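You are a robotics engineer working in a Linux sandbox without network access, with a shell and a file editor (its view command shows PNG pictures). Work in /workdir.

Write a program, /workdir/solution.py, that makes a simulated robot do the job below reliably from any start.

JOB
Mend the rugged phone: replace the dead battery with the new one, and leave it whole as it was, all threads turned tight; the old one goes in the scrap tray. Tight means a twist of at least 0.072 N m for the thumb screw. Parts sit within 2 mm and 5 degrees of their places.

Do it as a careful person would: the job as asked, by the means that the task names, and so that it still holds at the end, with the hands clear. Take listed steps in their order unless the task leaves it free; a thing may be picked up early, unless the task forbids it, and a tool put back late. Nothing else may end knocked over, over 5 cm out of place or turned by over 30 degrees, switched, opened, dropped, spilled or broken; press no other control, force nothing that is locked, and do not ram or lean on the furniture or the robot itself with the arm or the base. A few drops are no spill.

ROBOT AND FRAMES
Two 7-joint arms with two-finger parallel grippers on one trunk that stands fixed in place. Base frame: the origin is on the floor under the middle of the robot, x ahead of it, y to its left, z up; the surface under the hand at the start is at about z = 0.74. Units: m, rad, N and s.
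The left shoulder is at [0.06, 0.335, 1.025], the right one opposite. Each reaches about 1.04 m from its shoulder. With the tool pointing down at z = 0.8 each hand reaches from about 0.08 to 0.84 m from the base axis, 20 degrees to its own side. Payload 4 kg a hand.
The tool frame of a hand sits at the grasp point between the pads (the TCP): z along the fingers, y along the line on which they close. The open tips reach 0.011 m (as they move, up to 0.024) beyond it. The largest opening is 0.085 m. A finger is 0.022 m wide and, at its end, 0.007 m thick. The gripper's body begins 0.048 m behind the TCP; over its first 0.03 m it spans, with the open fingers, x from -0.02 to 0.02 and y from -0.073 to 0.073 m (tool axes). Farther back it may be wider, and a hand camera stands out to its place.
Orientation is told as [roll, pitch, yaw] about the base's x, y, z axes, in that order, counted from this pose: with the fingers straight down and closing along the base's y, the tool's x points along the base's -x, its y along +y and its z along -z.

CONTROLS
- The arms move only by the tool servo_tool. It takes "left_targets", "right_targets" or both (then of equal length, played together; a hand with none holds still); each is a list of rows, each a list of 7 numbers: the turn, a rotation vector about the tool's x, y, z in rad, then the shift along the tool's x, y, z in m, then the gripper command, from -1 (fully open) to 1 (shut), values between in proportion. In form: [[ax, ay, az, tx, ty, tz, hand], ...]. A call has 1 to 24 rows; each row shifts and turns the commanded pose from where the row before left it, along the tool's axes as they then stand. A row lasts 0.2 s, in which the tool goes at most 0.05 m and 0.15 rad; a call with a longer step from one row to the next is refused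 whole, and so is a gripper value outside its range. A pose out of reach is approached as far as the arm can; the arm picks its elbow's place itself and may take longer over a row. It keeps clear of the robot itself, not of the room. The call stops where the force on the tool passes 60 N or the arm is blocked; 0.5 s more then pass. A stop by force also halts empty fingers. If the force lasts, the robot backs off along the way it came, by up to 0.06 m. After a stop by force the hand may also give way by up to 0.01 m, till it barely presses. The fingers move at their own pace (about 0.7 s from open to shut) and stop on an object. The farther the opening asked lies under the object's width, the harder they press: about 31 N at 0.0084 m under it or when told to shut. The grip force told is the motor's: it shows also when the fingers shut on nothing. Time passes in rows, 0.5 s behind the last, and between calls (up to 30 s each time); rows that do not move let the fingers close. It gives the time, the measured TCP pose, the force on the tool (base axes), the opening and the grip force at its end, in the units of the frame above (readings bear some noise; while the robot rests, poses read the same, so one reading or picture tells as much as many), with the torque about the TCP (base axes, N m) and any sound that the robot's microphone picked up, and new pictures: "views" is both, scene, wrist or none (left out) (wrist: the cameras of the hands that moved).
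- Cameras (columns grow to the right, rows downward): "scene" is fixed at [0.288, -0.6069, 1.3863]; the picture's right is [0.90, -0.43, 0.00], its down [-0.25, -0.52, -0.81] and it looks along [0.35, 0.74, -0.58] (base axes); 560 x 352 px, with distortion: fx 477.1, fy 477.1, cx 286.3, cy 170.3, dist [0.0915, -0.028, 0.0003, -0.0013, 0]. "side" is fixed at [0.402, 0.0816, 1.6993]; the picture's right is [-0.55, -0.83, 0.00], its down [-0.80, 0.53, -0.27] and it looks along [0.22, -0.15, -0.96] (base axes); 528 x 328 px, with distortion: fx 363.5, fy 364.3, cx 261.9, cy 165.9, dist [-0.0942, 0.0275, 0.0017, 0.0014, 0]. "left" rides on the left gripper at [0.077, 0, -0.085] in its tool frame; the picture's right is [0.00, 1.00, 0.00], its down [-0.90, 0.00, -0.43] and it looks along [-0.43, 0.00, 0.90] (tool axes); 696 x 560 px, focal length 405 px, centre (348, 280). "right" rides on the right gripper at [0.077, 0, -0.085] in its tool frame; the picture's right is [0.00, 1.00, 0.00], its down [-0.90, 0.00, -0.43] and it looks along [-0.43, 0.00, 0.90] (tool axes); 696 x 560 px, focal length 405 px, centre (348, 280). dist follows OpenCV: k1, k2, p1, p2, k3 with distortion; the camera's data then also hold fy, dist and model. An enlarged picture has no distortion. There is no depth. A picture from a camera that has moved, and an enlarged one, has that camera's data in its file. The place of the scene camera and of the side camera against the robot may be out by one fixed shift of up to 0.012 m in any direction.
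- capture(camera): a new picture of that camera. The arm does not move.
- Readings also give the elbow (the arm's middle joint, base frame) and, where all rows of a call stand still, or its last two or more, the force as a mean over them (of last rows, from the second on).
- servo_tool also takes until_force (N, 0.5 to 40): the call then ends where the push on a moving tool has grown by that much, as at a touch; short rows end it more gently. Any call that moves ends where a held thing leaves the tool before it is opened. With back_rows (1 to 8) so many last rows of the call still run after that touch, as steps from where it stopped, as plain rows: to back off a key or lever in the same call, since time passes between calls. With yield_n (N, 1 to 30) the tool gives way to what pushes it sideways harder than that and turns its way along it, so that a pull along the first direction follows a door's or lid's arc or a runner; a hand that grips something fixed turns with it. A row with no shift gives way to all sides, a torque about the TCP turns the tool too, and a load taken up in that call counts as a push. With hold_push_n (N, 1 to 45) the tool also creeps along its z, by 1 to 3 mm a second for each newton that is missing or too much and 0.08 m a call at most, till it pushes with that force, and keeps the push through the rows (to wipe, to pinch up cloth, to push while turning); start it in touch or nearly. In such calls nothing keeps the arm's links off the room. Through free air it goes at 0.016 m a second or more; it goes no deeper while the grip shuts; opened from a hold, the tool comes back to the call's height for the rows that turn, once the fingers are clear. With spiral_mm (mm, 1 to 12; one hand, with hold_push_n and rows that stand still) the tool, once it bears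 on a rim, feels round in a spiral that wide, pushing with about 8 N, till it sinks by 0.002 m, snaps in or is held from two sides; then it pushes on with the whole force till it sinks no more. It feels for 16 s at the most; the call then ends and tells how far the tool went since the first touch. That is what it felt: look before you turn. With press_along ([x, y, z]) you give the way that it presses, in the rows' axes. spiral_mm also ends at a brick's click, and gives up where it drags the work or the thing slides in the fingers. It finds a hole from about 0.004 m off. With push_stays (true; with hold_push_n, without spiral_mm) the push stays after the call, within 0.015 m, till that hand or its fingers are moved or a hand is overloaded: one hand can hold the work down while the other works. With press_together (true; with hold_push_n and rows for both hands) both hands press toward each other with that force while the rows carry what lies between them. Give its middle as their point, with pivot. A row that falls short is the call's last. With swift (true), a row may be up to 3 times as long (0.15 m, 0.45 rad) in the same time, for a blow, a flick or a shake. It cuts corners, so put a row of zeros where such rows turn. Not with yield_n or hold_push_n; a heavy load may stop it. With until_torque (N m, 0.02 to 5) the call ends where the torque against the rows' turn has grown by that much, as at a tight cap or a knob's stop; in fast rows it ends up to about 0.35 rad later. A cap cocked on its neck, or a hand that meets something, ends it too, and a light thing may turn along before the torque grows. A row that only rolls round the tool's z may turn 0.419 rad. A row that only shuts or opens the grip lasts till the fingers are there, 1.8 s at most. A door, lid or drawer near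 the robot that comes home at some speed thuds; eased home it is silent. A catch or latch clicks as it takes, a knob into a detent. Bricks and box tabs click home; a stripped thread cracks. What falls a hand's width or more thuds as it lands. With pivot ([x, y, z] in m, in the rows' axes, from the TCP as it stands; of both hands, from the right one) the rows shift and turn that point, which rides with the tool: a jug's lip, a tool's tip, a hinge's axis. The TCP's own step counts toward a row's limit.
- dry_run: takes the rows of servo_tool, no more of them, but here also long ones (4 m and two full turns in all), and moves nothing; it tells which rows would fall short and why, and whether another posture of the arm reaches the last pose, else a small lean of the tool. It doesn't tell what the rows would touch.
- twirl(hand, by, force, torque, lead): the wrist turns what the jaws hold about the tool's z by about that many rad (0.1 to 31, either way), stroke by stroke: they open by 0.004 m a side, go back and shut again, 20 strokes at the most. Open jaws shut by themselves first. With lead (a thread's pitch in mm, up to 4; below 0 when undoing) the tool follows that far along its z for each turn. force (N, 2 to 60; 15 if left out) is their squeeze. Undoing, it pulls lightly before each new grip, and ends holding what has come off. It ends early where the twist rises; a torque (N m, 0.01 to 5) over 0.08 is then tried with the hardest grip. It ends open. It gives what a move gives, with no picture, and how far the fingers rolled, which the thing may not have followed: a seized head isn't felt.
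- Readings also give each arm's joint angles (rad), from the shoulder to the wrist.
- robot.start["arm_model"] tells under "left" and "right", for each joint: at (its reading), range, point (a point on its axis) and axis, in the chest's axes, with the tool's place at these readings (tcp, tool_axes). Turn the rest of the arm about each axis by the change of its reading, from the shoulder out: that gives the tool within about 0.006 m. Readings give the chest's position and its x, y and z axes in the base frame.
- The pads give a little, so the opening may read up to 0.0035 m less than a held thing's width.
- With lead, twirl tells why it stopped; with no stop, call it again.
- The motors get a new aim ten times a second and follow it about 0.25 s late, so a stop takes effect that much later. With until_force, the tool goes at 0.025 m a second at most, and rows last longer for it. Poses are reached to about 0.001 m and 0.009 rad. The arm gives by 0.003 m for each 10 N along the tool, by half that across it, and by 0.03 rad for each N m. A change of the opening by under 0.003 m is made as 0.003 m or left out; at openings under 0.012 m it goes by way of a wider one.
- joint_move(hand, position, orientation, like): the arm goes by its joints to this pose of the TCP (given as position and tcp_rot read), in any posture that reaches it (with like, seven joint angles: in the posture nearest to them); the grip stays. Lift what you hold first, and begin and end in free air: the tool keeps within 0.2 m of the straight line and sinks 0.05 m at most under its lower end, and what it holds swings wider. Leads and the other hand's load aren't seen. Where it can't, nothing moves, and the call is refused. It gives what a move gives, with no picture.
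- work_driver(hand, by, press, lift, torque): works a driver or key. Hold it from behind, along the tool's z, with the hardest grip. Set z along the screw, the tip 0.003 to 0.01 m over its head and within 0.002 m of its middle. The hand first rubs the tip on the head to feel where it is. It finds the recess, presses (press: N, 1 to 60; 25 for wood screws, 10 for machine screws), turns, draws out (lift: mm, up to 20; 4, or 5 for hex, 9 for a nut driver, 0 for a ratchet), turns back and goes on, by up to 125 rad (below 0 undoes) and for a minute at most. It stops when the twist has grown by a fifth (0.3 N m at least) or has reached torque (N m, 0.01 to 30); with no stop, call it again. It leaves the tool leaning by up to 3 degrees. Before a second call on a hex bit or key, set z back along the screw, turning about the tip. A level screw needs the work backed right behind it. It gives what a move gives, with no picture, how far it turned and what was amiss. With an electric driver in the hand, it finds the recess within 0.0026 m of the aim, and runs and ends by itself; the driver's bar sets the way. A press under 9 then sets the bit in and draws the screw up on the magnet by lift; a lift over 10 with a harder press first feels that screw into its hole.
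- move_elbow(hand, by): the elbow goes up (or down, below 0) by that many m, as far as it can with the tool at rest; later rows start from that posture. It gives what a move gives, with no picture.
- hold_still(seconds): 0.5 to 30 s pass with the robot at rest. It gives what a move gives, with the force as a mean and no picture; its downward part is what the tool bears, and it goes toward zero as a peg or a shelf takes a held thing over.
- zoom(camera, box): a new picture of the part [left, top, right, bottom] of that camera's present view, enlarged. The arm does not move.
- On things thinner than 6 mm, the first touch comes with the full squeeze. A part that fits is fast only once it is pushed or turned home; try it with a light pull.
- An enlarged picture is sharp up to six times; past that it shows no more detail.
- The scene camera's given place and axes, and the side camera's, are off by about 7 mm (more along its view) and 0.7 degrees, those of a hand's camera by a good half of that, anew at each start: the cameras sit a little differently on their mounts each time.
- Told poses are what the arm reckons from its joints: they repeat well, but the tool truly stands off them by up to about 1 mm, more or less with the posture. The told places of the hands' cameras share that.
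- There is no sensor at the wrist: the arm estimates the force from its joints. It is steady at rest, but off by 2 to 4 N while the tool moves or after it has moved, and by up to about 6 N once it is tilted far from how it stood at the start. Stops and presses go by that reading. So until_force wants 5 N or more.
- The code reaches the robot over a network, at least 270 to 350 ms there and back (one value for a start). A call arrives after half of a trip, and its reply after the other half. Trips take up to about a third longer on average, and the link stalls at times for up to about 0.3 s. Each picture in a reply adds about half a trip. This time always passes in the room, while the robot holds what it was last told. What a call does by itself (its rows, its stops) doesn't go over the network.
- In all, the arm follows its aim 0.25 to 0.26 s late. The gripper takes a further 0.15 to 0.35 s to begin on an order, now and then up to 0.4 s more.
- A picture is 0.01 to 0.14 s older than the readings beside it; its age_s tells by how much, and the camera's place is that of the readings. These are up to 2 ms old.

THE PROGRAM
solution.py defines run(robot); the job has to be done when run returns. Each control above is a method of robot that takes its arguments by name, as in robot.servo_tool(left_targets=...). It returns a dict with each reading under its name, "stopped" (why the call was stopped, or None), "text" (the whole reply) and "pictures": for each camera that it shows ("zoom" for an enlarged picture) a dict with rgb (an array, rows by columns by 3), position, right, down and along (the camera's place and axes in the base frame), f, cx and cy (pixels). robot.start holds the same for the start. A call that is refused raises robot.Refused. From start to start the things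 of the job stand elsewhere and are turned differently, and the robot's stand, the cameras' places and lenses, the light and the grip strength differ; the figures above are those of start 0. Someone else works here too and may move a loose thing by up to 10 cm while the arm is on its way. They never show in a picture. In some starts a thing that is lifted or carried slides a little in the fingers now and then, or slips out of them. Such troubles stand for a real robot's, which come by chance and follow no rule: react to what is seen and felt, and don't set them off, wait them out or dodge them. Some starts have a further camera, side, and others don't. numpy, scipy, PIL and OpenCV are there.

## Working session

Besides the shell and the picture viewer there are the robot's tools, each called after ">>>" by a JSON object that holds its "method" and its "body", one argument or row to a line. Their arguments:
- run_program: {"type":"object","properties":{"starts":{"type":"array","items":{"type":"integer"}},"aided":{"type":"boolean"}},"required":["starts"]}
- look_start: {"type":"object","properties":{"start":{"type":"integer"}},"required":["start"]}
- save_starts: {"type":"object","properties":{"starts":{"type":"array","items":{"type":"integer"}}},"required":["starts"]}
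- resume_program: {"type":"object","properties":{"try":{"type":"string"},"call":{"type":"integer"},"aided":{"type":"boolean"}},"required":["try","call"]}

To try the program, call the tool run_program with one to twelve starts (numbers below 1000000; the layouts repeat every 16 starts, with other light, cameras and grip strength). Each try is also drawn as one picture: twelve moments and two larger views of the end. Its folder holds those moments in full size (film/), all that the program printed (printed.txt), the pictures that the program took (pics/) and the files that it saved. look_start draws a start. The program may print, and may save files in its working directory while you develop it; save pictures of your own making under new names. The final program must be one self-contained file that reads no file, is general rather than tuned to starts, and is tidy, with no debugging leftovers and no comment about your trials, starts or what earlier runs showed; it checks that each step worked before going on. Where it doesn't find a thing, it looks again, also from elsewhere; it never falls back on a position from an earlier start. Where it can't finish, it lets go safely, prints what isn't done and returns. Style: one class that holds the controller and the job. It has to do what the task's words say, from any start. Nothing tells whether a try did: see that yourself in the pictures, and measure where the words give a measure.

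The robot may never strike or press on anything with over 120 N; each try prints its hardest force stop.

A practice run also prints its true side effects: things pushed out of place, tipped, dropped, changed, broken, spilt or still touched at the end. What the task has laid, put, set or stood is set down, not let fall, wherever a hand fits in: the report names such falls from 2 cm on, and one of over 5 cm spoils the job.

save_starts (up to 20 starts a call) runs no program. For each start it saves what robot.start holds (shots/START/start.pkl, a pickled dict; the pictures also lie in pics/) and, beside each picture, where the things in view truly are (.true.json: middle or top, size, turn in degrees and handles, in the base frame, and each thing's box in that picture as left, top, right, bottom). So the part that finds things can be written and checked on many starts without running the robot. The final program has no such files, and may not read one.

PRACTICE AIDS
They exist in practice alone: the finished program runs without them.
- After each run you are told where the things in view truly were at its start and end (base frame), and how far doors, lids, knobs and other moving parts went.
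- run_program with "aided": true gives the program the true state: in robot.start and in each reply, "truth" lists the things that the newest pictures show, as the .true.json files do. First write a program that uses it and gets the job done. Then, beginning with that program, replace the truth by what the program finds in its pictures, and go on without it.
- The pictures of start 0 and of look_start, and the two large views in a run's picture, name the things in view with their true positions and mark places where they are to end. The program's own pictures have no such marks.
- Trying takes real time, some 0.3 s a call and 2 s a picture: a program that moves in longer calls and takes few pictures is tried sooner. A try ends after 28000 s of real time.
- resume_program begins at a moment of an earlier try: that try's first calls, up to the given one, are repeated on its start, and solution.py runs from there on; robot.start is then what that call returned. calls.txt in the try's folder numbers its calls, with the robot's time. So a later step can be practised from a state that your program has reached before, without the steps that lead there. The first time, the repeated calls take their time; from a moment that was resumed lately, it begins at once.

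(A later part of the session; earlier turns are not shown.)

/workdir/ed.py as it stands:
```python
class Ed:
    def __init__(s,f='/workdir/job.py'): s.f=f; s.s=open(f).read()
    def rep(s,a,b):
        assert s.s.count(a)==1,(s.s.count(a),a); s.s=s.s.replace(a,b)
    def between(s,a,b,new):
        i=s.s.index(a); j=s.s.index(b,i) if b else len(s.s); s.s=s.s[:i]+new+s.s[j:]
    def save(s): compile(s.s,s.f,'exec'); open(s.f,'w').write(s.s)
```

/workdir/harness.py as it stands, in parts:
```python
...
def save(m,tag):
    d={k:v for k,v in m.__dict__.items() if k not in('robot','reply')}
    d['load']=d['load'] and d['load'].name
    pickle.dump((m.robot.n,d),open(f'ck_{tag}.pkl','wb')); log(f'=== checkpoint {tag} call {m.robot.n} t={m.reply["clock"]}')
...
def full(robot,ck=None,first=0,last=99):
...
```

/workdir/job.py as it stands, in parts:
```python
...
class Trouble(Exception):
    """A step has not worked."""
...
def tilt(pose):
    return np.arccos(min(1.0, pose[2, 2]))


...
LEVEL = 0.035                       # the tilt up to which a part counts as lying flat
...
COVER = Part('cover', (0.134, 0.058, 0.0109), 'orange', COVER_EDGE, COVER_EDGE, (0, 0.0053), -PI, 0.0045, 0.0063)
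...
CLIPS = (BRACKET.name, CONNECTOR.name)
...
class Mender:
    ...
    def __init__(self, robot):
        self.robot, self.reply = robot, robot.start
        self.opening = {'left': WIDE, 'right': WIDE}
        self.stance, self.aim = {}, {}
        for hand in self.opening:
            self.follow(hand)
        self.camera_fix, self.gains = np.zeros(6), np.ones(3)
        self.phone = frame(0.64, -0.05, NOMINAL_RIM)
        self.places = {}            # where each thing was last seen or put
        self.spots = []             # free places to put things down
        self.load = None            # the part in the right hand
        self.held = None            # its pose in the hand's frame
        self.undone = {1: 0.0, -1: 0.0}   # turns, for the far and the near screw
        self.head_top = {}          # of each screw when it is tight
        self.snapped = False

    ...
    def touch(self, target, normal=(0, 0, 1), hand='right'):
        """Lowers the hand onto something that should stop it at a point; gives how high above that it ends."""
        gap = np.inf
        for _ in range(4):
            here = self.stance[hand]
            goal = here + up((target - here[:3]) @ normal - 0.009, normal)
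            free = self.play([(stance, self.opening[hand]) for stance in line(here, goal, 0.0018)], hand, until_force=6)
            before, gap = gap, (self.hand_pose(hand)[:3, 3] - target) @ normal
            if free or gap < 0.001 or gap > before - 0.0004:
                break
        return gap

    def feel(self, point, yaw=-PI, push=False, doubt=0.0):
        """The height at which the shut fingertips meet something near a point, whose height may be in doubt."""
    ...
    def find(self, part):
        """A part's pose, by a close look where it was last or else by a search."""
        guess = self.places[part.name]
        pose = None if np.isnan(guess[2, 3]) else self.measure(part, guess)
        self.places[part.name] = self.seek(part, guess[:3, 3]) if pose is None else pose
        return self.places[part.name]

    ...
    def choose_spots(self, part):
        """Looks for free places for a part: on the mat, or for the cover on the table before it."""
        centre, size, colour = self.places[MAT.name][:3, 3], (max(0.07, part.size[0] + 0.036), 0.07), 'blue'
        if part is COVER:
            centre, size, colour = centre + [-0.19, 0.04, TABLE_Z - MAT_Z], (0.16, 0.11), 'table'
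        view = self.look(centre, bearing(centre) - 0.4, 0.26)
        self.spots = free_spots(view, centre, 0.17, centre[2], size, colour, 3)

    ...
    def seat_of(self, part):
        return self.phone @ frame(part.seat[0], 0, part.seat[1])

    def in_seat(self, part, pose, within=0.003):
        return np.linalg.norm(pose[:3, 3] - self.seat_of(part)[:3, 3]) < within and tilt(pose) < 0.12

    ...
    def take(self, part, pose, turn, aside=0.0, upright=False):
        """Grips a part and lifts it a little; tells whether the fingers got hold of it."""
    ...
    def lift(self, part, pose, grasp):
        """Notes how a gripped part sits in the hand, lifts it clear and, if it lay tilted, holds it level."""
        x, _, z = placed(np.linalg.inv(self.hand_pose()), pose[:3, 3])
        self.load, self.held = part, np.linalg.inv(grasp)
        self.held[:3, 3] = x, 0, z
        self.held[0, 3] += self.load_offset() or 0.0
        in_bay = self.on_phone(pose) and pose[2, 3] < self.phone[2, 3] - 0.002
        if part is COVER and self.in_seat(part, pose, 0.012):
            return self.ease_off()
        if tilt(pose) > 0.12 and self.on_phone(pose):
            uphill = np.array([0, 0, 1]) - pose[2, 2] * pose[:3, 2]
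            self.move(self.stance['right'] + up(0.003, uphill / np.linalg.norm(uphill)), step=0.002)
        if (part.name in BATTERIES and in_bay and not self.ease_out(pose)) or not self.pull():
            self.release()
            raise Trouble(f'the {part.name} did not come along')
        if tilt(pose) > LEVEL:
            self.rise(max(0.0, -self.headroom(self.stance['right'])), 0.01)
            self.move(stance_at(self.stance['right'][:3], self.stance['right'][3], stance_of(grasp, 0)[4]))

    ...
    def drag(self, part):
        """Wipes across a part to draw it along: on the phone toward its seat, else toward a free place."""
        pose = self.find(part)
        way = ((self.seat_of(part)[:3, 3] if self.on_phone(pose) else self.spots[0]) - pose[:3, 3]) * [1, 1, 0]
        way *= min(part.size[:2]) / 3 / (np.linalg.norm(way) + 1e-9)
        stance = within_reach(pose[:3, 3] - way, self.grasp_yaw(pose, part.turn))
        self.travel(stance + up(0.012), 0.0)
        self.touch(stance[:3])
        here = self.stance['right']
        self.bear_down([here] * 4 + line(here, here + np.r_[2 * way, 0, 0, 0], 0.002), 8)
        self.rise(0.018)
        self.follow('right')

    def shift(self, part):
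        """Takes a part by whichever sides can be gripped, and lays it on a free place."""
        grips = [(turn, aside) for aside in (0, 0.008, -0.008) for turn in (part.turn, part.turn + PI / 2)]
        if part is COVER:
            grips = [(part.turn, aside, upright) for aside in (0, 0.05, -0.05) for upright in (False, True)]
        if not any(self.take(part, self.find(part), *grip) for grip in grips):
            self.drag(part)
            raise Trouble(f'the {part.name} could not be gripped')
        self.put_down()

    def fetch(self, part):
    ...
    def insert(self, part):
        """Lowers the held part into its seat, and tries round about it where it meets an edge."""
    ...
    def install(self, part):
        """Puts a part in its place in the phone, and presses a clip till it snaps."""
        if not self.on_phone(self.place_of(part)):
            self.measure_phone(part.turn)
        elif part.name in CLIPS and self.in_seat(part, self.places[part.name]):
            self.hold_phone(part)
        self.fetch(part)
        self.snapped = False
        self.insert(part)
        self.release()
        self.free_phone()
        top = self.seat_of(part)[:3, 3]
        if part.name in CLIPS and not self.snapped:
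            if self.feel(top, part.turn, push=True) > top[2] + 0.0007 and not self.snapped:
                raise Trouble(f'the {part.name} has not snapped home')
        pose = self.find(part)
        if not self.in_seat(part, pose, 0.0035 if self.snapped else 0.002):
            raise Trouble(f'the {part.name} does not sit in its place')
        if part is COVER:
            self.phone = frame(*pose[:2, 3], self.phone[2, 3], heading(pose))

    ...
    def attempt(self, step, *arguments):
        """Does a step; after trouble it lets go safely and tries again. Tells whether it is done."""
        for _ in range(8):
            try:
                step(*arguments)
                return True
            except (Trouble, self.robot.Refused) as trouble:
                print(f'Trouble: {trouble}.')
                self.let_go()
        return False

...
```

```bash
cd /workdir; grep -v -E "sightings|recognise|>measure|>find" runs/082_start9/log.txt | cut -c1-230
```

```text
resume deviation 0.05127339259371773
  >choose_spots(cover)
      [323] r13  t=829.0 p=[0.3993, -0.1396, 0.9151] e=[ 0. -0. -0.] r=[0.0, 0.0, 0.077] F=[1.2, 1.1, -1.2] Tz=-0.02 w=0.0847 g=0.1   
      [324] capture
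    free_spots(view, [ 0.4463 -0.136   0.7401], 0.1700, 0.7401, [0.1600, 0.1100], tab) = [[ 0.4443 -0.136   0.7401], [ 0.4303 -0.23    0.7401], [ 0.3943 -0.042   0.7401]] cpu0.2
  >seek(cover, [ 0.5449 -0.0394     nan])
  >free_phone()
      [325] r6  t=831.8 p=[0.4791, -0.0493, 0.9593] e=[-0.3 -0.1  0.2] r=[-0.003, 0.0, 0.145] F=[-0.1, -1.4, -0.7] Tz=0.03 w=0.0847 g=0.0   
      [326] capture
      [327] r12  t=838.4 p=[0.5385, -0.0395, 0.825] e=[-0.   0.  -0.1] r=[0.002, 0.0, 3.068] F=[0.9, -1.0, -1.7] Tz=-0.11 w=0.0847 g=0.1   
      [328] capture
    seek(cover, [ 0.5449 -0.0394     nan]) = (0.5448,-0.0394,0.7590)y-4.2t22.6
    find(cover) = (0.5448,-0.0394,0.7590)y-4.2t22.6
  >take(cover, (0.5448,-0.0394,0.7590)y-4.2t22.6, -3.1416, 0.0000, True)
      [329] r6  t=841.6 p=[0.5446, -0.0401, 0.8121] e=[-0.2 -0.6 -0.3] r=[0.002, -0.002, 3.07] F=[1.1, -0.1, -0.7] Tz=-0.07 w=0.0667 g=0.0   
      [330] r10 {'until_force': 8} t=844.2 p=[0.5454, -0.0392, 0.7869] e=[ 0.6  0.2 15.2] r=[-0.004, 0.0, 3.072] F=[0.5, -0.5, -1.5] Tz=0.01 w=0.0672 g=0.4  row 9 (right hand): FORCE; the commanded pose now lies on the row's line,
      [331] r5  t=846.1 p=[0.5447, -0.0386, 0.7981] e=[-0.1  0.8 -0.8] r=[-0.002, -0.002, 3.072] F=[0.6, -1.5, -4.8] Tz=-0.11 w=0.0667 g=0.0   
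    take(cover, (0.5448,-0.0394,0.7590)y-4.2t22.6, -3.1416, 0.0000, True) = False
      [332] r6  t=848.2 p=[0.5398, -0.0392, 0.8233] e=[ 0.4 -0.2 -0.7] r=[-0.002, -0.002, 3.063] F=[1.0, -0.4, -1.7] Tz=-0.18 w=0.0847 g=0.1   
      [333] capture
    measure(cover, (0.5448,-0.0394,0.7590)y-4.2t22.6) = (0.5446,-0.0396,0.7590)y-4.1t22.6
    find(cover) = (0.5446,-0.0396,0.7590)y-4.1t22.6
  >take(cover, (0.5446,-0.0396,0.7590)y-4.1t22.6, -3.1416, 0.0500, True)
      [334] r6  t=851.6 p=[0.4947, -0.0364, 0.8122] e=[-0.1 -0.4 -0.2] r=[0.0, -0.002, 3.07] F=[1.9, -0.4, -0.5] Tz=0.0 w=0.0667 g=0.0   
      [335] r10 {'until_force': 8} t=854.5 p=[0.4942, -0.036, 0.7704] e=[-0.6 -0.  -0.8] r=[0.0, -0.002, 3.07] F=[-0.3, -1.0, -1.2] Tz=-0.08 w=0.0667 g=0.0   
      [336] r15 {'until_force': 6} t=857.5 p=[0.4946, -0.0353, 0.757] e=[-0.2  0.7 12.7] r=[0.0, -0.002, 3.07] F=[0.0, -1.4, 0.1] Tz=-0.02 w=0.0672 g=0.1  row 11 (right hand): FORCE; the commanded pose now lies on the row's line, 
      [337] r8 {'until_force': 6} t=859.1 p=[0.4946, -0.0352, 0.757] e=[-0.2  0.8 12.7] r=[0.0, -0.002, 3.07] F=[0.0, -1.5, -0.3] Tz=-0.01 w=0.0672 g=0.2  row 4 (right hand): FORCE; the commanded pose now lies on the row's line, a
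    touch([ 0.4948 -0.036   0.7293], [ 0. -0.  1.]) = 0.0037
      [338] r3  t=860.6 p=[0.4946, -0.0353, 0.7608] e=[-0.2  0.7 -0. ] r=[0.0, -0.002, 3.07] F=[0.4, -0.6, -2.1] Tz=-0.06 w=0.0667 g=0.1   
      [339] r1  t=862.3 p=[0.4947, -0.0352, 0.761] e=[-0.1  0.8  0.2] r=[0.0, -0.002, 3.07] F=[0.3, -0.5, -1.5] Tz=-0.06 w=0.0547 g=31.3   
  >lift(cover, (0.5446,-0.0396,0.7474)y-4.1t0.0, (-0.0500,-0.0000,0.0000)y-180)
  >load_offset()
      [340] capture
  >pull()
      [341] r6  t=865.0 p=[0.4944, -0.0357, 0.7687] e=[-0.4  0.3 -0.1] r=[0.0, -0.002, 3.07] F=[0.9, -0.8, -3.3] Tz=-0.06 w=0.0547 g=31.9   
    pull() = True
    take(cover, (0.5446,-0.0396,0.7590)y-4.1t22.6, -3.1416, 0.0500, True) = True
      [342] capture
    TRUTH back cover [0.545, -0.038, 0.761] -94.0 23 [0.745, 0.778]
    TRUTH thumb screw [0.486, -0.037, 0.766] 9.0 23 [0.754, 0.778]
    TRUTH thumb screw [0.604, -0.046, 0.766] 6.0 23 [0.754, 0.778]
  >put_down()
      [343] r9  t=868.2 p=[0.3937, -0.1357, 0.8022] e=[-0.5  0.3  0.2] r=[0.002, -0.001, -3.138] F=[0.3, -1.3, -4.0] Tz=-0.11 w=0.0547 g=31.5   
      [344] r2  t=869.5 p=[0.3941, -0.136, 0.7786] e=[-0.1  0.1  0.1] r=[0.0, -0.001, -3.14] F=[0.2, -1.0, -2.5] Tz=-0.05 w=0.0547 g=30.9   
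      [345] r13 {'until_force': 6} t=872.9 p=[0.3941, -0.1356, 0.7607] e=[-0.1  0.5  5.2] r=[0.002, -0.001, -3.138] F=[0.3, -0.4, 0.5] Tz=0.06 w=0.0547 g=31.4  row 13 (right hand): FORCE; the commanded pose now lies on the row's l
    touch([ 0.3941 -0.1361  0.7405]) = -0.0038
  >release()
      [346] r1  t=874.3 p=[0.394, -0.1357, 0.7607] e=[-0.1  0.4 -0. ] r=[0.002, -0.001, -3.138] F=[0.4, -0.2, -0.1] Tz=0.07 w=0.0631 g=0.1   
      [347] r5  t=876.2 p=[0.3945, -0.1356, 0.7729] e=[0.4 0.5 0.2] r=[0.002, -0.001, -3.138] F=[0.4, -1.2, -3.1] Tz=-0.01 w=0.0631 g=0.1   
      [348] r7  t=878.5 p=[0.4388, -0.1355, 0.8121] e=[-0.  0. -0.] r=[0.002, -0.001, -3.138] F=[0.7, 0.1, -0.5] Tz=0.15 w=0.0852 g=0.1   
      [349] capture
    measure(cover, (0.4442,-0.1354,0.7471)y0.2t0.1) = (0.4438,-0.1338,0.7507)y1.0t0.0
    find(cover) = (0.4438,-0.1338,0.7507)y1.0t0.0
    TRUTH back cover [0.444, -0.134, 0.745] -89.0 0 [0.74, 0.751]
    TRUTH thumb screw [0.385, -0.135, 0.751] 15.0 0 [0.742, 0.76]
    TRUTH thumb screw [0.504, -0.133, 0.751] 12.0 0 [0.742, 0.76]
```

```bash
cd /workdir; grep -n -E "####|!!!|DROP|MOVED|take\(.*=|find\(.*=|touch|ease|swell|pull\(\) =|snap" runs/080_start28/log.txt | cut -c1-170 | sed -n '/STEP 9/,$p' | head -120
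```

```text
630:#### STEP 9 put in the connector 633.7
632:MOVED connector (0.5993,-0.2508,0.7510)y0.3t0.1 (0.5453,-0.2780,0.7510)y16.5t0.0
645:    find(connector) = (0.5986,-0.2508,0.7501)y0.2t0.0
651:    touch([ 0.5986 -0.2508  0.7417], [0. 0. 1.]) = 0.0024
660:    pull() = True
661:    take(connector, (0.5986,-0.2508,0.7501)y0.2t0.0, -3.1416) = True
665:!!! Trouble: the connector slipped out of the fingers.
667:  >release()
679:    find(connector) = (0.6446,-0.0204,0.7692)y7.3t0.0
687:    touch([0.6157 0.0065 0.7792]) = 0.0005
696:    find(connector) = (0.6441,-0.0187,0.7692)y7.9t0.0
701:    touch([ 0.6441 -0.0187  0.7608], [0. 0. 1.]) = 0.0032
710:    pull() = True
711:    take(connector, (0.6441,-0.0187,0.7692)y7.9t0.0, -3.1416) = True
719:    touch([ 0.6499 -0.0201  0.765 ]) = -0.0003
723:  >release()
735:    touch([ 0.6473 -0.0201  0.7692]) = 0.0001
746:    find(connector) = (0.6464,-0.0192,0.7685)y0.8t0.4
748:#### STEP 10 put in the bracket 735.2
750:MOVED bracket (0.6429,-0.2412,0.7490)y0.3t0.3 (0.7353,-0.2196,0.7490)y-33.5t0.0
773:    find(bracket) = (0.6430,-0.2416,0.7496)y0.1t0.0
778:    touch([ 0.643  -0.2416  0.7444], [0. 0. 1.]) = -0.0004
787:    pull() = True
788:    take(bracket, (0.6430,-0.2416,0.7496)y0.1t0.0, -4.7124) = True
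793:DROP 337 bracket f=0.41 [([0.013, -0.133, -0.023], -89.0, 0)]
795:!!! Trouble: the bracket slipped out of the fingers.
797:  >release()
813:    find(bracket) = (0.6339,-0.1527,0.7502)y0.9t0.0
824:    find(bracket) = (0.6337,-0.1528,0.7502)y1.0t0.0
829:    touch([ 0.6337 -0.1528  0.7449], [0. 0. 1.]) = -0.0007
838:    pull() = True
839:    take(bracket, (0.6337,-0.1528,0.7502)y1.0t0.0, -4.7124) = True
848:    touch([ 0.6076 -0.0191  0.7649]) = 0.0017
850:      [360] r15 {'until_force': 32} t=821.2 p=[0.6074, -0.0197, 0.7883] e=[-0.2 -0.6 24.7] r=[0.0, -0.002, 1.574] F=[-1.7, -3.1, 1.8] Tz=-0.08 w=0.012 g=27.9  row 13 
852:  >release()
861:    find(bracket) = (0.6079,-0.0193,0.7688)y0.1t0.1
863:#### STEP 11 put in the cover 827.6
865:MOVED cover (0.4447,-0.1881,0.7511)y0.2t0.2 (0.3837,-0.1549,0.7511)y-27.9t0.0
888:    find(cover) = (0.4449,-0.1883,0.7510)y0.1t0.0
893:    touch([ 0.4449 -0.1883  0.7329], [0. 0. 1.]) = 0.0003
902:    pull() = True
903:    take(cover, (0.4449,-0.1883,0.7510)y0.1t0.0, -3.1416) = True
912:    touch([ 0.6198 -0.02    0.7654]) = 0.0024
916:    touch([ 0.6198 -0.0206  0.7654]) = 0.0025
920:    touch([ 0.6198 -0.0193  0.7654]) = 0.0024
927:    touch([ 0.6192 -0.02    0.7654]) = 0.0022
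928:  >release()
937:    find(cover) = (0.6199,-0.0194,0.7772)y0.1t0.3
938:!!! Trouble: the cover does not sit in its place.
940:  >release()
950:    find(cover) = (0.6199,-0.0196,0.7772)y0.1t0.3
955:    touch([ 0.6199 -0.0196  0.7569], [0. 0. 1.]) = 0.0063
962:  >ease_off()
963:  >phone_swell()
965:    phone_swell() = 0.0006
967:  >phone_swell()
969:    phone_swell() = 0.0072
971:  >release()
1010:!!! Trouble: a screw still held the cover.
1012:  >release()
1024:    find(cover) = (0.6195,-0.0200,0.7773)y0.3t1.7
1029:    touch([ 0.6195 -0.02    0.7569], [0. 0. 1.]) = 0.0064
1036:  >ease_off()
1037:  >phone_swell()
1039:    phone_swell() = 0.0003
1042:!!! Trouble: the cover slipped out of the fingers.
1044:  >release()
1058:    find(cover) = (0.6195,-0.0201,0.7775)y0.2t1.7
1065:    find(cover) = (0.6195,-0.0201,0.7775)y0.1t1.7
1070:    touch([ 0.6195 -0.0201  0.7569], [0. 0. 1.]) = 0.0062
1077:  >ease_off()
1078:  >phone_swell()
1080:    phone_swell() = 0.0004
1082:  >phone_swell()
1084:    phone_swell() = 0.0003
1085:    take(cover, (0.6195,-0.0201,0.7775)y0.1t1.7, -3.1416) = True
1093:    touch([ 0.622  -0.02    0.7659]) = 0.0001
1094:  >release()
1105:    find(cover) = (0.6203,-0.0196,0.7777)y0.0t1.6
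1106:!!! Trouble: the cover does not sit in its place.
1108:  >release()
1118:    find(cover) = (0.6203,-0.0197,0.7777)y-0.0t1.6
1123:    touch([ 0.6203 -0.0197  0.7569], [ 0. -0.  1.]) = 0.0064
1130:  >ease_off()
1131:  >phone_swell()
1133:    phone_swell() = 0.0002
1135:  >phone_swell()
1137:    phone_swell() = 0.0087
1139:  >release()
1146:!!! Trouble: the fingers met something beside a screw.
1148:  >release()
1160:    find(cover) = (0.6200,-0.0193,0.7821)y-0.2t5.4
1173:    find(cover) = (0.6199,-0.0192,0.7820)y-0.1t5.3
1179:    touch([ 0.6216 -0.0192  0.7639], [-0.0932  0.0006  0.9956]) = 0.0040
1188:    pull() = True
1191:    take(cover, (0.6199,-0.0192,0.7820)y-0.1t5.3, -3.1416, 0) = True
1197:    touch([ 0.4451 -0.1887  0.7397]) = 0.0169
1202:    touch([ 0.4411 -0.0947  0.7397]) = 0.0209
1209:    touch([ 0.4351 -0.2827  0.7397]) = 0.0148
1210:  >release()
1220:    find(cover) = (0.4354,-0.2823,0.7655)y0.0t1.9
1226:    touch([ 0.4354 -0.2823  0.7474], [0. 0. 1.]) = 0.0038
1235:    pull() = True
1236:    take(cover, (0.4354,-0.2823,0.7655)y0.0t1.9, -3.1416) = True
1240:!!! Trouble: the cover slipped out of the fingers.
1242:  >release()
1273:!!! Trouble: the cover was not found.
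1275:  >release()
1306:!!! Trouble: the cover was not found.
1308:  >release()
```

```bash
cd /workdir; python3 - <<'EOF'
import glob,re,collections
C=collections.Counter(); miss=[]
for f in sorted(glob.glob('runs/0[5-8]*_start*/log.txt')):
    t=open(f).read()
    for m in re.finditer(r'#### STEP (9|10) .*?(?==== checkpoint)',t,re.S):
        s=m.group(0)
        if s.count('#### STEP')>1: continue
        k='snap' in re.sub('has not snapped','',s)
        C[m.group(1),k]+=1
        if not k: miss.append((f,m.group(1)))
print(C); print(miss)
EOF
grep -h -o "heard[^']*" runs/080_start*/log.txt | sed 's/[0-9.]\+/N/g' | sort | uniq -c | sort -rn | head
```

```text
Counter({('9', True): 64, ('10', True): 64, ('9', False): 1})
[('runs/080_start28/log.txt', '9')]
     24 heard: pop
     18 heard: snap
```

```bash
cd /workdir; cat > e2.py <<'EOF'
from ed import Ed
e=Ed()
e.rep("if part is COVER and self.in_seat(part, pose, 0.012):\n","if part is COVER and np.linalg.norm((pose - self.seat_of(part))[:2, 3]) < 0.003:\n")
e.between('''        pose = self.find(part)
        for _ in range(3):
            if tilt(pose) < LEVEL:''','''        raise Trouble(f'the {part.name} could not be gripped')

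    def stance_for''','''        for _ in range(4):
            self.choose_spots(part)
            pose = self.find(part)
            if tilt(pose) < LEVEL and self.take(part, pose, part.turn):
                return
            if np.linalg.norm((self.find(part) - pose)[:2, 3]) < 0.003:
                self.shift(part)
''')
e.rep('''        top = self.seat_of(part)[:3, 3]
        if part.name in CLIPS and not self.snapped:
            if self.feel(top, part.turn, push=True) > top[2] + 0.0007 and not self.snapped:
                raise Trouble(f'the {part.name} has not snapped home')
''','''        if part.name in CLIPS and not self.snapped:
            self.feel(self.seat_of(part)[:3, 3], part.turn, push=True)
            if not self.snapped:
                raise Trouble(f'the {part.name} has not snapped home')
''')
e.rep('''        self.robot, self.reply = robot, robot.start
''','''        self.robot, self.reply = robot, robot.start
        self.faults = (Trouble, robot.Refused, ValueError, cv2.error)   # the last two come of unusable pictures
''')
assert e.s.count('except (Trouble, self.robot.Refused) as trouble:')==2
e.s=e.s.replace('except (Trouble, self.robot.Refused) as trouble:','except self.faults as trouble:')
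e.save()
h=Ed('/workdir/harness.py'); h.rep("not in('robot','reply')","not in('robot','reply','faults')"); h.save()
EOF
python3 e2.py; grep -n "def fetch" -A 12 job.py; awk 'length>120' job.py
cat > solution.py <<'EOF'
import sys; sys.path.insert(0,'/workdir')
import chaos
def run(robot):
    chaos.full(robot,{'cover':0.85,'bracket':0.3,'connector':0.2,'new battery':0.1},most=1,last=13)
EOF
```

```text
872:    def fetch(self, part):
873-        """Takes a part by its proper sides; one that lies badly is first moved to a free place."""
874-        for _ in range(4):
875-            self.choose_spots(part)
876-            pose = self.find(part)
877-            if tilt(pose) < LEVEL and self.take(part, pose, part.turn):
878-                return
879-            if np.linalg.norm((self.find(part) - pose)[:2, 3]) < 0.003:
880-                self.shift(part)
881-        raise Trouble(f'the {part.name} could not be gripped')
882-
883-    def stance_for(self, pose):
884-        """The stance that brings the held part to a pose."""
```

>>> {"method": "run_program", "body": {
  "starts": [0,2,3,4,8,9,11,17,22,29,31,42],
  "aided": true
}}

```text
start 0: the program ran to its end; ended at 1140 s after 473 calls; force stops 0; side effects: none; picture: runs/083_start0/film.png
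truly, at the start (base frame, m): new battery middle [0.683, -0.166, 0.747], turned -86.0 degrees; back cover middle [0.669, -0.02, 0.769], turned -90.0 degrees; thumb screw middle [0.61, -0.02, 0.775], turned -90.0 degrees; thumb screw middle [0.728, -0.02, 0.775], turned -90.0 degrees; fix scrap top [0.516, -0.033, 0.744], turned -90.0 degrees; scrap tray middle [0.516, -0.033, 0.755], turned -90.0 degrees; rugged phone middle [0.678, -0.02, 0.762], turned -90.0 degrees
truly, at the end (base frame, m): new battery middle [0.662, -0.02, 0.76], turned -90.0 degrees; back cover middle [0.67, -0.02, 0.769], turned -90.0 degrees; thumb screw middle [0.657, -0.041, 0.784], turned 98.0 degrees; thumb screw middle [0.729, -0.02, 0.775], turned -13.0 degrees; dead battery middle [0.522, -0.031, 0.747], turned -90.0 degrees; fix scrap top [0.516, -0.033, 0.744], turned -90.0 degrees; scrap tray middle [0.516, -0.033, 0.755], turned -90.0 degrees; rugged phone middle [0.679, -0.02, 0.762], turned -90.0 degrees
FAILED tighten the near screw

start 2: the program ran to its end; ended at 1340 s after 579 calls; force stops 0; side effects: none; picture: runs/083_start2/film.png
truly, at the start (base frame, m): new battery middle [0.735, -0.181, 0.747], turned -58.0 degrees; back cover middle [0.669, 0.03, 0.769], turned -90.0 degrees; thumb screw middle [0.61, 0.03, 0.775], turned -90.0 degrees; thumb screw middle [0.728, 0.03, 0.775], turned -90.0 degrees; fix scrap top [0.668, 0.22, 0.744], turned -90.0 degrees; scrap tray middle [0.668, 0.22, 0.755], turned -90.0 degrees; rugged phone middle [0.678, 0.03, 0.762], turned -90.0 degrees
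truly, at the end (base frame, m): new battery middle [0.661, 0.03, 0.76], turned -91.0 degrees; back cover middle [0.668, 0.03, 0.769], turned -91.0 degrees; thumb screw middle [0.529, -0.103, 0.748], turned 25.0 degrees; thumb screw middle [0.728, 0.03, 0.775], turned 2.0 degrees; dead battery middle [0.679, 0.225, 0.747], turned -138.0 degrees; fix scrap top [0.668, 0.22, 0.744], turned -90.0 degrees; rugged phone middle [0.678, 0.03, 0.762], turned -91.0 degrees; scrap tray middle [0.668, 0.22, 0.755], turned -90.0 degrees
FAILED tighten the near screw

start 3: the program ran to its end; ended at 744 s after 335 calls; force stops 0; side effects: none; picture: runs/083_start3/film.png
truly, at the start (base frame, m): new battery middle [0.663, -0.331, 0.747], turned -57.0 degrees; back cover middle [0.619, -0.12, 0.769], turned -90.0 degrees; thumb screw middle [0.56, -0.12, 0.775], turned -90.0 degrees; thumb screw middle [0.678, -0.12, 0.775], turned -90.0 degrees; fix scrap top [0.618, 0.07, 0.744], turned -90.0 degrees; scrap tray middle [0.618, 0.07, 0.755], turned -90.0 degrees; rugged phone middle [0.628, -0.12, 0.762], turned -90.0 degrees; leaflet middle [0.87, 0.005, 0.873], turned -90.0 degrees
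truly, at the end (base frame, m): new battery middle [0.612, -0.12, 0.76], turned -90.0 degrees; back cover middle [0.619, -0.12, 0.769], turned -90.0 degrees; thumb screw middle [0.561, -0.12, 0.778], turned 29.0 degrees; thumb screw middle [0.634, -0.121, 0.784], turned 163.0 degrees; dead battery middle [0.624, 0.07, 0.747], turned -90.0 degrees; fix scrap top [0.618, 0.07, 0.744], turned -90.0 degrees; rugged phone middle [0.629, -0.12, 0.762], turned -90.0 degrees; scrap tray middle [0.618, 0.07, 0.755], turned -90.0 degrees
FAILED tighten the far screw

start 4: the program ran to its end; ended at 1171 s after 448 calls; force stops 0; side effects: none; picture: runs/083_start4/film.png
truly, at the start (base frame, m): new battery middle [0.747, -0.286, 0.747], turned -65.0 degrees; back cover middle [0.719, -0.07, 0.769], turned -90.0 degrees; thumb screw middle [0.66, -0.07, 0.775], turned -90.0 degrees; thumb screw middle [0.778, -0.07, 0.775], turned -90.0 degrees; fix scrap top [0.718, 0.12, 0.744], turned -90.0 degrees; rugged phone middle [0.728, -0.07, 0.762], turned -90.0 degrees; scrap tray middle [0.718, 0.12, 0.755], turned -90.0 degrees
truly, at the end (base frame, m): new battery middle [0.712, -0.07, 0.76], turned -89.0 degrees; back cover middle [0.72, -0.07, 0.769], turned -90.0 degrees; thumb screw middle [0.66, -0.07, 0.775], turned -19.0 degrees; thumb screw middle [0.778, -0.069, 0.775], turned -9.0 degrees; dead battery middle [0.726, 0.123, 0.747], turned -145.0 degrees; fix scrap top [0.718, 0.12, 0.744], turned -90.0 degrees; rugged phone middle [0.728, -0.069, 0.762], turned -90.0 degrees
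ALL DONE

start 8: the program ran to its end; ended at 1159 s after 466 calls; force stops 0; side effects: none; picture: runs/083_start8/film.png
truly, at the start (base frame, m): new battery middle [0.589, -0.229, 0.753], turned -102.0 degrees; back cover middle [0.619, -0.07, 0.769], turned -90.0 degrees; thumb screw middle [0.56, -0.07, 0.775], turned -90.0 degrees; thumb screw middle [0.678, -0.07, 0.775], turned -90.0 degrees; fix scrap top [0.618, 0.12, 0.744], turned -90.0 degrees; rugged phone middle [0.628, -0.07, 0.762], turned -90.0 degrees; scrap tray middle [0.618, 0.12, 0.755], turned -90.0 degrees
truly, at the end (base frame, m): new battery middle [0.611, -0.07, 0.76], turned -91.0 degrees; back cover middle [0.619, -0.069, 0.769], turned -90.0 degrees; thumb screw middle [0.56, -0.069, 0.775], turned -6.0 degrees; thumb screw middle [0.678, -0.07, 0.775], turned -13.0 degrees; dead battery middle [0.624, 0.123, 0.747], turned -90.0 degrees; fix scrap top [0.618, 0.12, 0.744], turned -90.0 degrees; rugged phone middle [0.628, -0.07, 0.762], turned -91.0 degrees; scrap tray middle [0.618, 0.12, 0.755], turned -90.0 degrees
ALL DONE

start 9: the program ran to its end; ended at 1157 s after 476 calls; force stops 0; side effects: none; picture: runs/083_start9/film.png
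truly, at the start (base frame, m): new battery middle [0.627, -0.174, 0.747], turned -84.0 degrees; back cover middle [0.619, 0.03, 0.769], turned -90.0 degrees; thumb screw middle [0.56, 0.03, 0.775], turned -90.0 degrees; thumb screw middle [0.678, 0.03, 0.775], turned -90.0 degrees; fix scrap top [0.618, 0.22, 0.744], turned -90.0 degrees; scrap tray middle [0.618, 0.22, 0.755], turned -90.0 degrees; rugged phone middle [0.628, 0.03, 0.762], turned -90.0 degrees
truly, at the end (base frame, m): new battery middle [0.611, 0.03, 0.76], turned -91.0 degrees; back cover middle [0.619, 0.03, 0.769], turned -90.0 degrees; thumb screw middle [0.6, 0.037, 0.784], turned 164.0 degrees; thumb screw middle [0.678, 0.03, 0.775], turned -18.0 degrees; dead battery middle [0.627, 0.225, 0.747], turned -136.0 degrees; fix scrap top [0.618, 0.22, 0.744], turned -90.0 degrees; rugged phone middle [0.628, 0.03, 0.762], turned -90.0 degrees; scrap tray middle [0.618, 0.22, 0.755], turned -90.0 degrees
FAILED tighten the near screw

start 11: the program ran to its end; ended at 1205 s after 479 calls; force stops 0; side effects: none; picture: runs/083_start11/film.png
truly, at the start (base frame, m): new battery middle [0.767, -0.273, 0.747], turned -122.0 degrees; back cover middle [0.719, -0.07, 0.769], turned -90.0 degrees; thumb screw middle [0.66, -0.07, 0.775], turned -90.0 degrees; thumb screw middle [0.778, -0.07, 0.775], turned -90.0 degrees; fix scrap top [0.718, 0.12, 0.744], turned -90.0 degrees; scrap tray middle [0.718, 0.12, 0.755], turned -90.0 degrees; rugged phone middle [0.728, -0.07, 0.762], turned -90.0 degrees
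truly, at the end (base frame, m): new battery middle [0.712, -0.07, 0.76], turned -91.0 degrees; back cover middle [0.72, -0.07, 0.769], turned -90.0 degrees; thumb screw middle [0.66, -0.07, 0.775], turned 1.0 degrees; thumb screw middle [0.778, -0.07, 0.775], turned 30.0 degrees; dead battery middle [0.727, 0.124, 0.747], turned -150.0 degrees; fix scrap top [0.718, 0.12, 0.744], turned -90.0 degrees; rugged phone middle [0.728, -0.07, 0.762], turned -90.0 degrees
ALL DONE

start 17: the program ran to its end; ended at 1032 s after 419 calls; force stops 0; side effects: none; picture: runs/083_start17/film.png
truly, at the start (base frame, m): new battery middle [0.627, -0.193, 0.747], turned -125.0 degrees; back cover middle [0.619, -0.02, 0.769], turned -90.0 degrees; thumb screw middle [0.56, -0.02, 0.775], turned -90.0 degrees; thumb screw middle [0.678, -0.02, 0.775], turned -90.0 degrees; fix scrap top [0.618, 0.17, 0.744], turned -90.0 degrees; scrap tray middle [0.618, 0.17, 0.755], turned -90.0 degrees; rugged phone middle [0.628, -0.02, 0.762], turned -90.0 degrees
truly, at the end (base frame, m): new battery middle [0.611, -0.02, 0.76], turned -90.0 degrees; back cover middle [0.618, -0.02, 0.769], turned -90.0 degrees; thumb screw middle [0.56, -0.019, 0.775], turned -7.0 degrees; thumb screw middle [0.678, -0.02, 0.775], turned -10.0 degrees; dead battery middle [0.625, 0.171, 0.747], turned -139.0 degrees; fix scrap top [0.618, 0.17, 0.744], turned -90.0 degrees; rugged phone middle [0.628, -0.02, 0.762], turned -90.0 degrees; scrap tray middle [0.618, 0.17, 0.755], turned -90.0 degrees
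ALL DONE

start 22: the program ran to its end; ended at 1020 s after 395 calls; force stops 0; side effects: none; picture: runs/083_start22/film.png
truly, at the start (base frame, m): new battery middle [0.654, -0.189, 0.747], turned -86.0 degrees; back cover middle [0.619, -0.02, 0.769], turned -90.0 degrees; thumb screw middle [0.56, -0.02, 0.775], turned -90.0 degrees; thumb screw middle [0.678, -0.02, 0.775], turned -90.0 degrees; fix scrap top [0.618, 0.17, 0.744], turned -90.0 degrees; scrap tray middle [0.618, 0.17, 0.755], turned -90.0 degrees; rugged phone middle [0.628, -0.02, 0.762], turned -90.0 degrees
truly, at the end (base frame, m): new battery middle [0.611, -0.02, 0.76], turned -91.0 degrees; back cover middle [0.62, -0.02, 0.769], turned -90.0 degrees; thumb screw middle [0.56, -0.019, 0.775], turned -3.0 degrees; thumb screw middle [0.678, -0.02, 0.775], turned 2.0 degrees; dead battery middle [0.622, 0.172, 0.747], turned -137.0 degrees; fix scrap top [0.618, 0.17, 0.744], turned -90.0 degrees; rugged phone middle [0.628, -0.02, 0.762], turned -90.0 degrees; scrap tray middle [0.618, 0.17, 0.755], turned -90.0 degrees
ALL DONE

start 29: the program ran to its end; ended at 1254 s after 498 calls; force stops 0; side effects: none; picture: runs/083_start29/film.png
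truly, at the start (base frame, m): new battery middle [0.677, -0.19, 0.747], turned -76.0 degrees; back cover middle [0.669, -0.02, 0.769], turned -90.0 degrees; thumb screw middle [0.61, -0.02, 0.775], turned -90.0 degrees; thumb screw middle [0.728, -0.02, 0.775], turned -90.0 degrees; fix scrap top [0.668, 0.17, 0.744], turned -90.0 degrees; rugged phone middle [0.678, -0.02, 0.762], turned -90.0 degrees; scrap tray middle [0.668, 0.17, 0.755], turned -90.0 degrees; leaflet middle [0.901, -0.064, 0.873], turned -82.0 degrees
truly, at the end (base frame, m): new battery middle [0.661, -0.02, 0.76], turned -90.0 degrees; back cover middle [0.669, -0.02, 0.769], turned -90.0 degrees; thumb screw middle [0.61, -0.02, 0.775], turned 164.0 degrees; thumb screw middle [0.728, -0.019, 0.775], turned -180.0 degrees; dead battery middle [0.677, 0.173, 0.747], turned -141.0 degrees; fix scrap top [0.668, 0.17, 0.744], turned -90.0 degrees; rugged phone middle [0.678, -0.02, 0.762], turned -90.0 degrees; scrap tray middle [0.668, 0.17, 0.755], turned -90.0 degrees
ALL DONE

start 31: the program ran to its end; ended at 1190 s after 476 calls; force stops 0; side effects: none; picture: runs/083_start31/film.png
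truly, at the start (base frame, m): new battery middle [0.664, -0.176, 0.747], turned -92.0 degrees; back cover middle [0.669, 0.03, 0.769], turned -90.0 degrees; thumb screw middle [0.61, 0.03, 0.775], turned -90.0 degrees; thumb screw middle [0.728, 0.03, 0.775], turned -90.0 degrees; fix scrap top [0.668, 0.22, 0.744], turned -90.0 degrees; scrap tray middle [0.668, 0.22, 0.755], turned -90.0 degrees; rugged phone middle [0.678, 0.03, 0.762], turned -90.0 degrees
truly, at the end (base frame, m): new battery middle [0.661, 0.03, 0.76], turned -90.0 degrees; back cover middle [0.668, 0.03, 0.769], turned -90.0 degrees; thumb screw middle [0.61, 0.03, 0.775], turned -2.0 degrees; thumb screw middle [0.728, 0.029, 0.775], turned 11.0 degrees; dead battery middle [0.675, 0.225, 0.747], turned -137.0 degrees; fix scrap top [0.668, 0.22, 0.744], turned -90.0 degrees; rugged phone middle [0.678, 0.03, 0.762], turned -90.0 degrees; scrap tray middle [0.668, 0.22, 0.755], turned -90.0 degrees
ALL DONE

start 42: the program ran to its end; ended at 1005 s after 399 calls; force stops 0; side effects: none; picture: runs/083_start42/film.png
truly, at the start (base frame, m): new battery middle [0.635, -0.201, 0.747], turned -87.0 degrees; back cover middle [0.619, -0.02, 0.769], turned -90.0 degrees; thumb screw middle [0.56, -0.02, 0.775], turned -90.0 degrees; thumb screw middle [0.678, -0.02, 0.775], turned -90.0 degrees; fix scrap top [0.618, 0.17, 0.744], turned -90.0 degrees; scrap tray middle [0.618, 0.17, 0.755], turned -90.0 degrees; rugged phone middle [0.628, -0.02, 0.762], turned -90.0 degrees; leaflet middle [0.858, 0.052, 0.873], turned -91.0 degrees
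truly, at the end (base frame, m): new battery middle [0.611, -0.02, 0.76], turned -90.0 degrees; back cover middle [0.619, -0.02, 0.769], turned -90.0 degrees; thumb screw middle [0.56, -0.02, 0.775], turned 0.0 degrees; thumb screw middle [0.678, -0.021, 0.775], turned -8.0 degrees; dead battery middle [0.623, 0.172, 0.747], turned -138.0 degrees; fix scrap top [0.618, 0.17, 0.744], turned -90.0 degrees; rugged phone middle [0.628, -0.02, 0.762], turned -90.0 degrees; scrap tray middle [0.618, 0.17, 0.755], turned -90.0 degrees
ALL DONE
```

```bash
cd /workdir; for s in 0 2 3 4 8 9 11 17 22 29 31 42; do echo "== $s"; grep -E "####|!!!|DROP" runs/083_start$s/log.txt | grep -v -E "STEP (0|1|2|3|5|6|7|8|9|10|12|13) " | uniq -c | cut -c5-190 | head -24; done
```

```text
== 0
  1 #### STEP 4 take off the cover 332.7
  1 DROP 129 cover f=0.88 [([-0.152, -0.162, -0.025], -88.0, 0), ([-0.189, -0.155, -0.011], 47.0, 90), ([-0.093, -0.16, -0.019], 17.0, 0)]
  1 !!! Trouble: the cover slipped out of the fingers.
  1 #### STEP 11 put in the cover 697.6
  1 DROP 307 cover f=0.43 [([-0.079, -0.091, -0.007], -89.0, 15), ([-0.088, -0.113, 0.008], 99.0, 165), ([-0.02, -0.088, -0.014], 18.0, 15)]
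  1 !!! Trouble: the cover slipped out of the fingers.
  8 !!! Trouble: a screw does not stand in the cover.
== 2
  1 #### STEP 4 take off the cover 345.1
  1 DROP 132 cover f=1.00 [([-0.17, -0.177, -0.024], -96.0, 0), ([-0.22, -0.166, -0.01], -53.0, 90), ([-0.111, -0.184, -0.018], 28.0, 0)]
  1 !!! Trouble: the cover slipped out of the fingers.
  1 #### STEP 11 put in the cover 781.4
  1 DROP 347 cover f=0.59 [([-0.073, -0.061, -0.013], -96.0, 31), ([-0.141, -0.132, -0.021], 25.0, 90), ([-0.015, -0.07, -0.009], 23.0, 31)]
  1 !!! Trouble: the cover slipped out of the fingers.
  1 !!! Trouble: the cover could not be gripped.
  8 !!! Trouble: a screw does not stand in the cover.
== 3
  1 #### STEP 4 take off the cover 264.0
  1 DROP 99 cover f=0.91 [([-0.156, -0.162, -0.024], -88.0, 0), ([-0.215, -0.163, -0.018], 30.0, 0), ([-0.142, -0.163, -0.009], 165.0, 180)]
  1 !!! Trouble: the cover slipped out of the fingers.
  1 #### STEP 11 put in the cover 598.7
  1 DROP 271 cover f=0.88 [([-0.017, -0.011, 0.006], -90.0, 0), ([-0.076, -0.011, 0.012], 30.0, 0), ([-0.003, -0.012, 0.021], 163.0, 180)]
  1 !!! Trouble: the cover slipped out of the fingers.
  8 !!! Trouble: a screw does not stand in the cover.
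== 4
  1 #### STEP 4 take off the cover 352.1
  1 DROP 132 cover f=0.86 [([-0.15, -0.148, -0.025], -88.0, 0), ([-0.21, -0.15, -0.019], 14.0, 0), ([-0.092, -0.145, -0.019], 28.0, 0)]
  1 !!! Trouble: the cover slipped out of the fingers.
  1 #### STEP 11 put in the cover 717.6
  1 DROP 305 cover f=0.44 [([-0.081, -0.087, -0.019], -90.0, 1), ([-0.14, -0.087, -0.013], 18.0, 1), ([-0.022, -0.087, -0.013], 28.0, 1)]
  1 !!! Trouble: the cover slipped out of the fingers.
== 8
  1 #### STEP 4 take off the cover 267.4
  1 DROP 99 cover f=0.95 [([-0.162, -0.175, -0.024], -90.0, 0), ([-0.221, -0.175, -0.018], 26.0, 0), ([-0.103, -0.176, -0.018], 27.0, 0)]
  1 !!! Trouble: the cover slipped out of the fingers.
  1 DROP 122 bracket f=0.50 [([-0.002, -0.113, -0.022], -91.0, 0)]
  1 !!! Trouble: the bracket slipped out of the fingers.
  1 DROP 270 bracket f=1.00 [([-0.016, 0.006, 0.001], -103.0, 8)]
  1 !!! Trouble: the bracket slipped out of the fingers.
  1 #### STEP 11 put in the cover 752.0
  1 DROP 335 cover f=0.20 [([-0.133, -0.133, -0.021], -90.0, 3), ([-0.191, -0.133, -0.018], 26.0, 3), ([-0.076, -0.131, -0.009], 28.0, 26)]
  1 !!! Trouble: the cover slipped out of the fingers.
== 9
  1 #### STEP 4 take off the cover 319.4
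  1 DROP 120 cover f=0.82 [([-0.137, -0.145, -0.022], -89.0, 3), ([-0.196, -0.146, -0.019], 15.0, 3), ([-0.079, -0.144, -0.014], 8.0, 3)]
  1 !!! Trouble: the cover slipped out of the fingers.
  1 DROP 168 connector f=0.72 [([0.02, -0.101, -0.022], -90.0, 0)]
  1 !!! Trouble: the connector slipped out of the fingers.
  1 DROP 270 bracket f=0.10 [([0.038, -0.241, -0.023], -94.0, 0)]
  1 !!! Trouble: the bracket slipped out of the fingers.
  1 #### STEP 11 put in the cover 734.2
  1 !!! Trouble: the cover slipped out of the fingers.
  1 DROP 347 cover f=0.78 [([-0.174, -0.214, -0.025], -87.0, 0), ([-0.194, -0.209, -0.01], 167.0, 180), ([-0.116, -0.211, -0.019], 22.0, 0)]
  1 !!! Trouble: the cover slipped out of the fingers.
  8 !!! Trouble: a screw does not stand in the cover.
== 11
  1 #### STEP 4 take off the cover 346.8
  1 DROP 132 cover f=0.23 [([-0.046, -0.035, 0.002], -90.0, 4), ([-0.105, -0.035, 0.003], 28.0, 4), ([0.012, -0.034, 0.012], 57.0, 4)]
  1 !!! Trouble: the cover slipped out of the fingers.
  1 !!! Trouble: the dead battery slipped out of the fingers.
  1 DROP 276 connector f=0.35 [([0.025, -0.174, -0.022], -86.0, 0)]
  1 !!! Trouble: the connector slipped out of the fingers.
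  1 #### STEP 11 put in the cover 781.9
  1 DROP 346 cover f=1.00 [([0.002, 0.004, 0.005], -90.0, 0), ([-0.057, 0.004, 0.011], 27.0, 0), ([0.06, 0.004, 0.011], 56.0, 0)]
  1 !!! Trouble: the cover slipped out of the fingers.
== 17
  1 #### STEP 4 take off the cover 270.2
  1 DROP 99 cover f=0.68 [([-0.116, -0.107, -0.021], -86.0, 3), ([-0.176, -0.111, -0.018], 31.0, 3), ([-0.058, -0.103, -0.012], 33.0, 3)]
  1 !!! Trouble: the cover slipped out of the fingers.
  1 DROP 201 new battery f=0.42 [([-0.002, -0.094, -0.022], -110.0, 6)]
  1 !!! Trouble: the new battery slipped out of the fingers.
  1 #### STEP 11 put in the cover 694.1
  1 DROP 320 cover f=0.60 [([-0.155, -0.167, -0.024], -88.0, 0), ([-0.215, -0.169, -0.018], 30.0, 0), ([-0.096, -0.165, -0.018], 23.0, 0)]
  1 !!! Trouble: the cover slipped out of the fingers.
== 22
  1 #### STEP 4 take off the cover 267.3
  1 DROP 99 cover f=0.89 [([-0.156, -0.145, -0.024], -92.0, 0), ([-0.215, -0.142, -0.018], 24.0, 0), ([-0.097, -0.147, -0.018], 28.0, 0)]
  1 !!! Trouble: the cover slipped out of the fingers.
  1 DROP 224 connector f=0.00 [([-0.021, -0.217, -0.021], -83.0, 0)]
  1 !!! Trouble: the connector slipped out of the fingers.
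  1 DROP 274 bracket f=1.00 [([-0.026, 0.002, 0.004], -90.0, 0)]
  1 !!! Trouble: the bracket slipped out of the fingers.
  1 #### STEP 11 put in the cover 719.0
== 29
  1 #### STEP 4 take off the cover 342.7
  1 DROP 129 cover f=0.00 [([-0.001, 0.001, -0.001], -90.0, 0), ([-0.06, 0.001, 0.008], 16.0, 0), ([0.058, 0.001, 0.008], 19.0, 0)]
  1 !!! Trouble: the cover slipped out of the fingers.
  1 !!! Trouble: a screw still held the cover.
  1 !!! Trouble: the cover slipped out of the fingers.
  1 #### STEP 11 put in the cover 826.5
  1 DROP 362 cover f=0.00 [([-0.153, -0.153, -0.025], -88.0, 0), ([-0.213, -0.155, -0.019], -162.0, 0), ([-0.094, -0.151, -0.019], -150.0, 0)]
  1 !!! Trouble: the cover slipped out of the fingers.
== 31
  1 #### STEP 4 take off the cover 344.2
  1 DROP 132 cover f=1.00 [([-0.182, -0.161, -0.025], -89.0, 0), ([-0.241, -0.162, -0.019], 24.0, 0), ([-0.124, -0.16, -0.019], 37.0, 0)]
  1 !!! Trouble: the cover slipped out of the fingers.
  1 DROP 250 new battery f=1.00 [([0.021, -0.142, -0.023], -92.0, 0)]
  1 !!! Trouble: the new battery slipped out of the fingers.
  1 #### STEP 11 put in the cover 770.9
  1 DROP 344 cover f=0.00 [([-0.183, -0.17, -0.025], -92.0, 0), ([-0.242, -0.168, -0.019], 21.0, 0), ([-0.124, -0.171, -0.019], 35.0, 0)]
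  1 !!! Trouble: the cover slipped out of the fingers.
== 42
  1 #### STEP 4 take off the cover 267.4
  1 DROP 99 cover f=0.52 [([-0.087, -0.083, -0.02], -93.0, 6), ([-0.147, -0.081, -0.017], 23.0, 6), ([-0.03, -0.088, -0.01], 6.0, 27)]
  1 !!! Trouble: the cover slipped out of the fingers.
  1 DROP 246 bracket f=0.00 [([0.016, -0.245, -0.022], -88.0, 0)]
  1 !!! Trouble: the bracket slipped out of the fingers.
  1 #### STEP 11 put in the cover 662.6
  1 DROP 300 cover f=0.96 [([-0.169, -0.178, -0.024], -87.0, 0), ([-0.228, -0.181, -0.018], 27.0, 0), ([-0.111, -0.175, -0.018], 20.0, 0)]
  1 !!! Trouble: the cover slipped out of the fingers.
```

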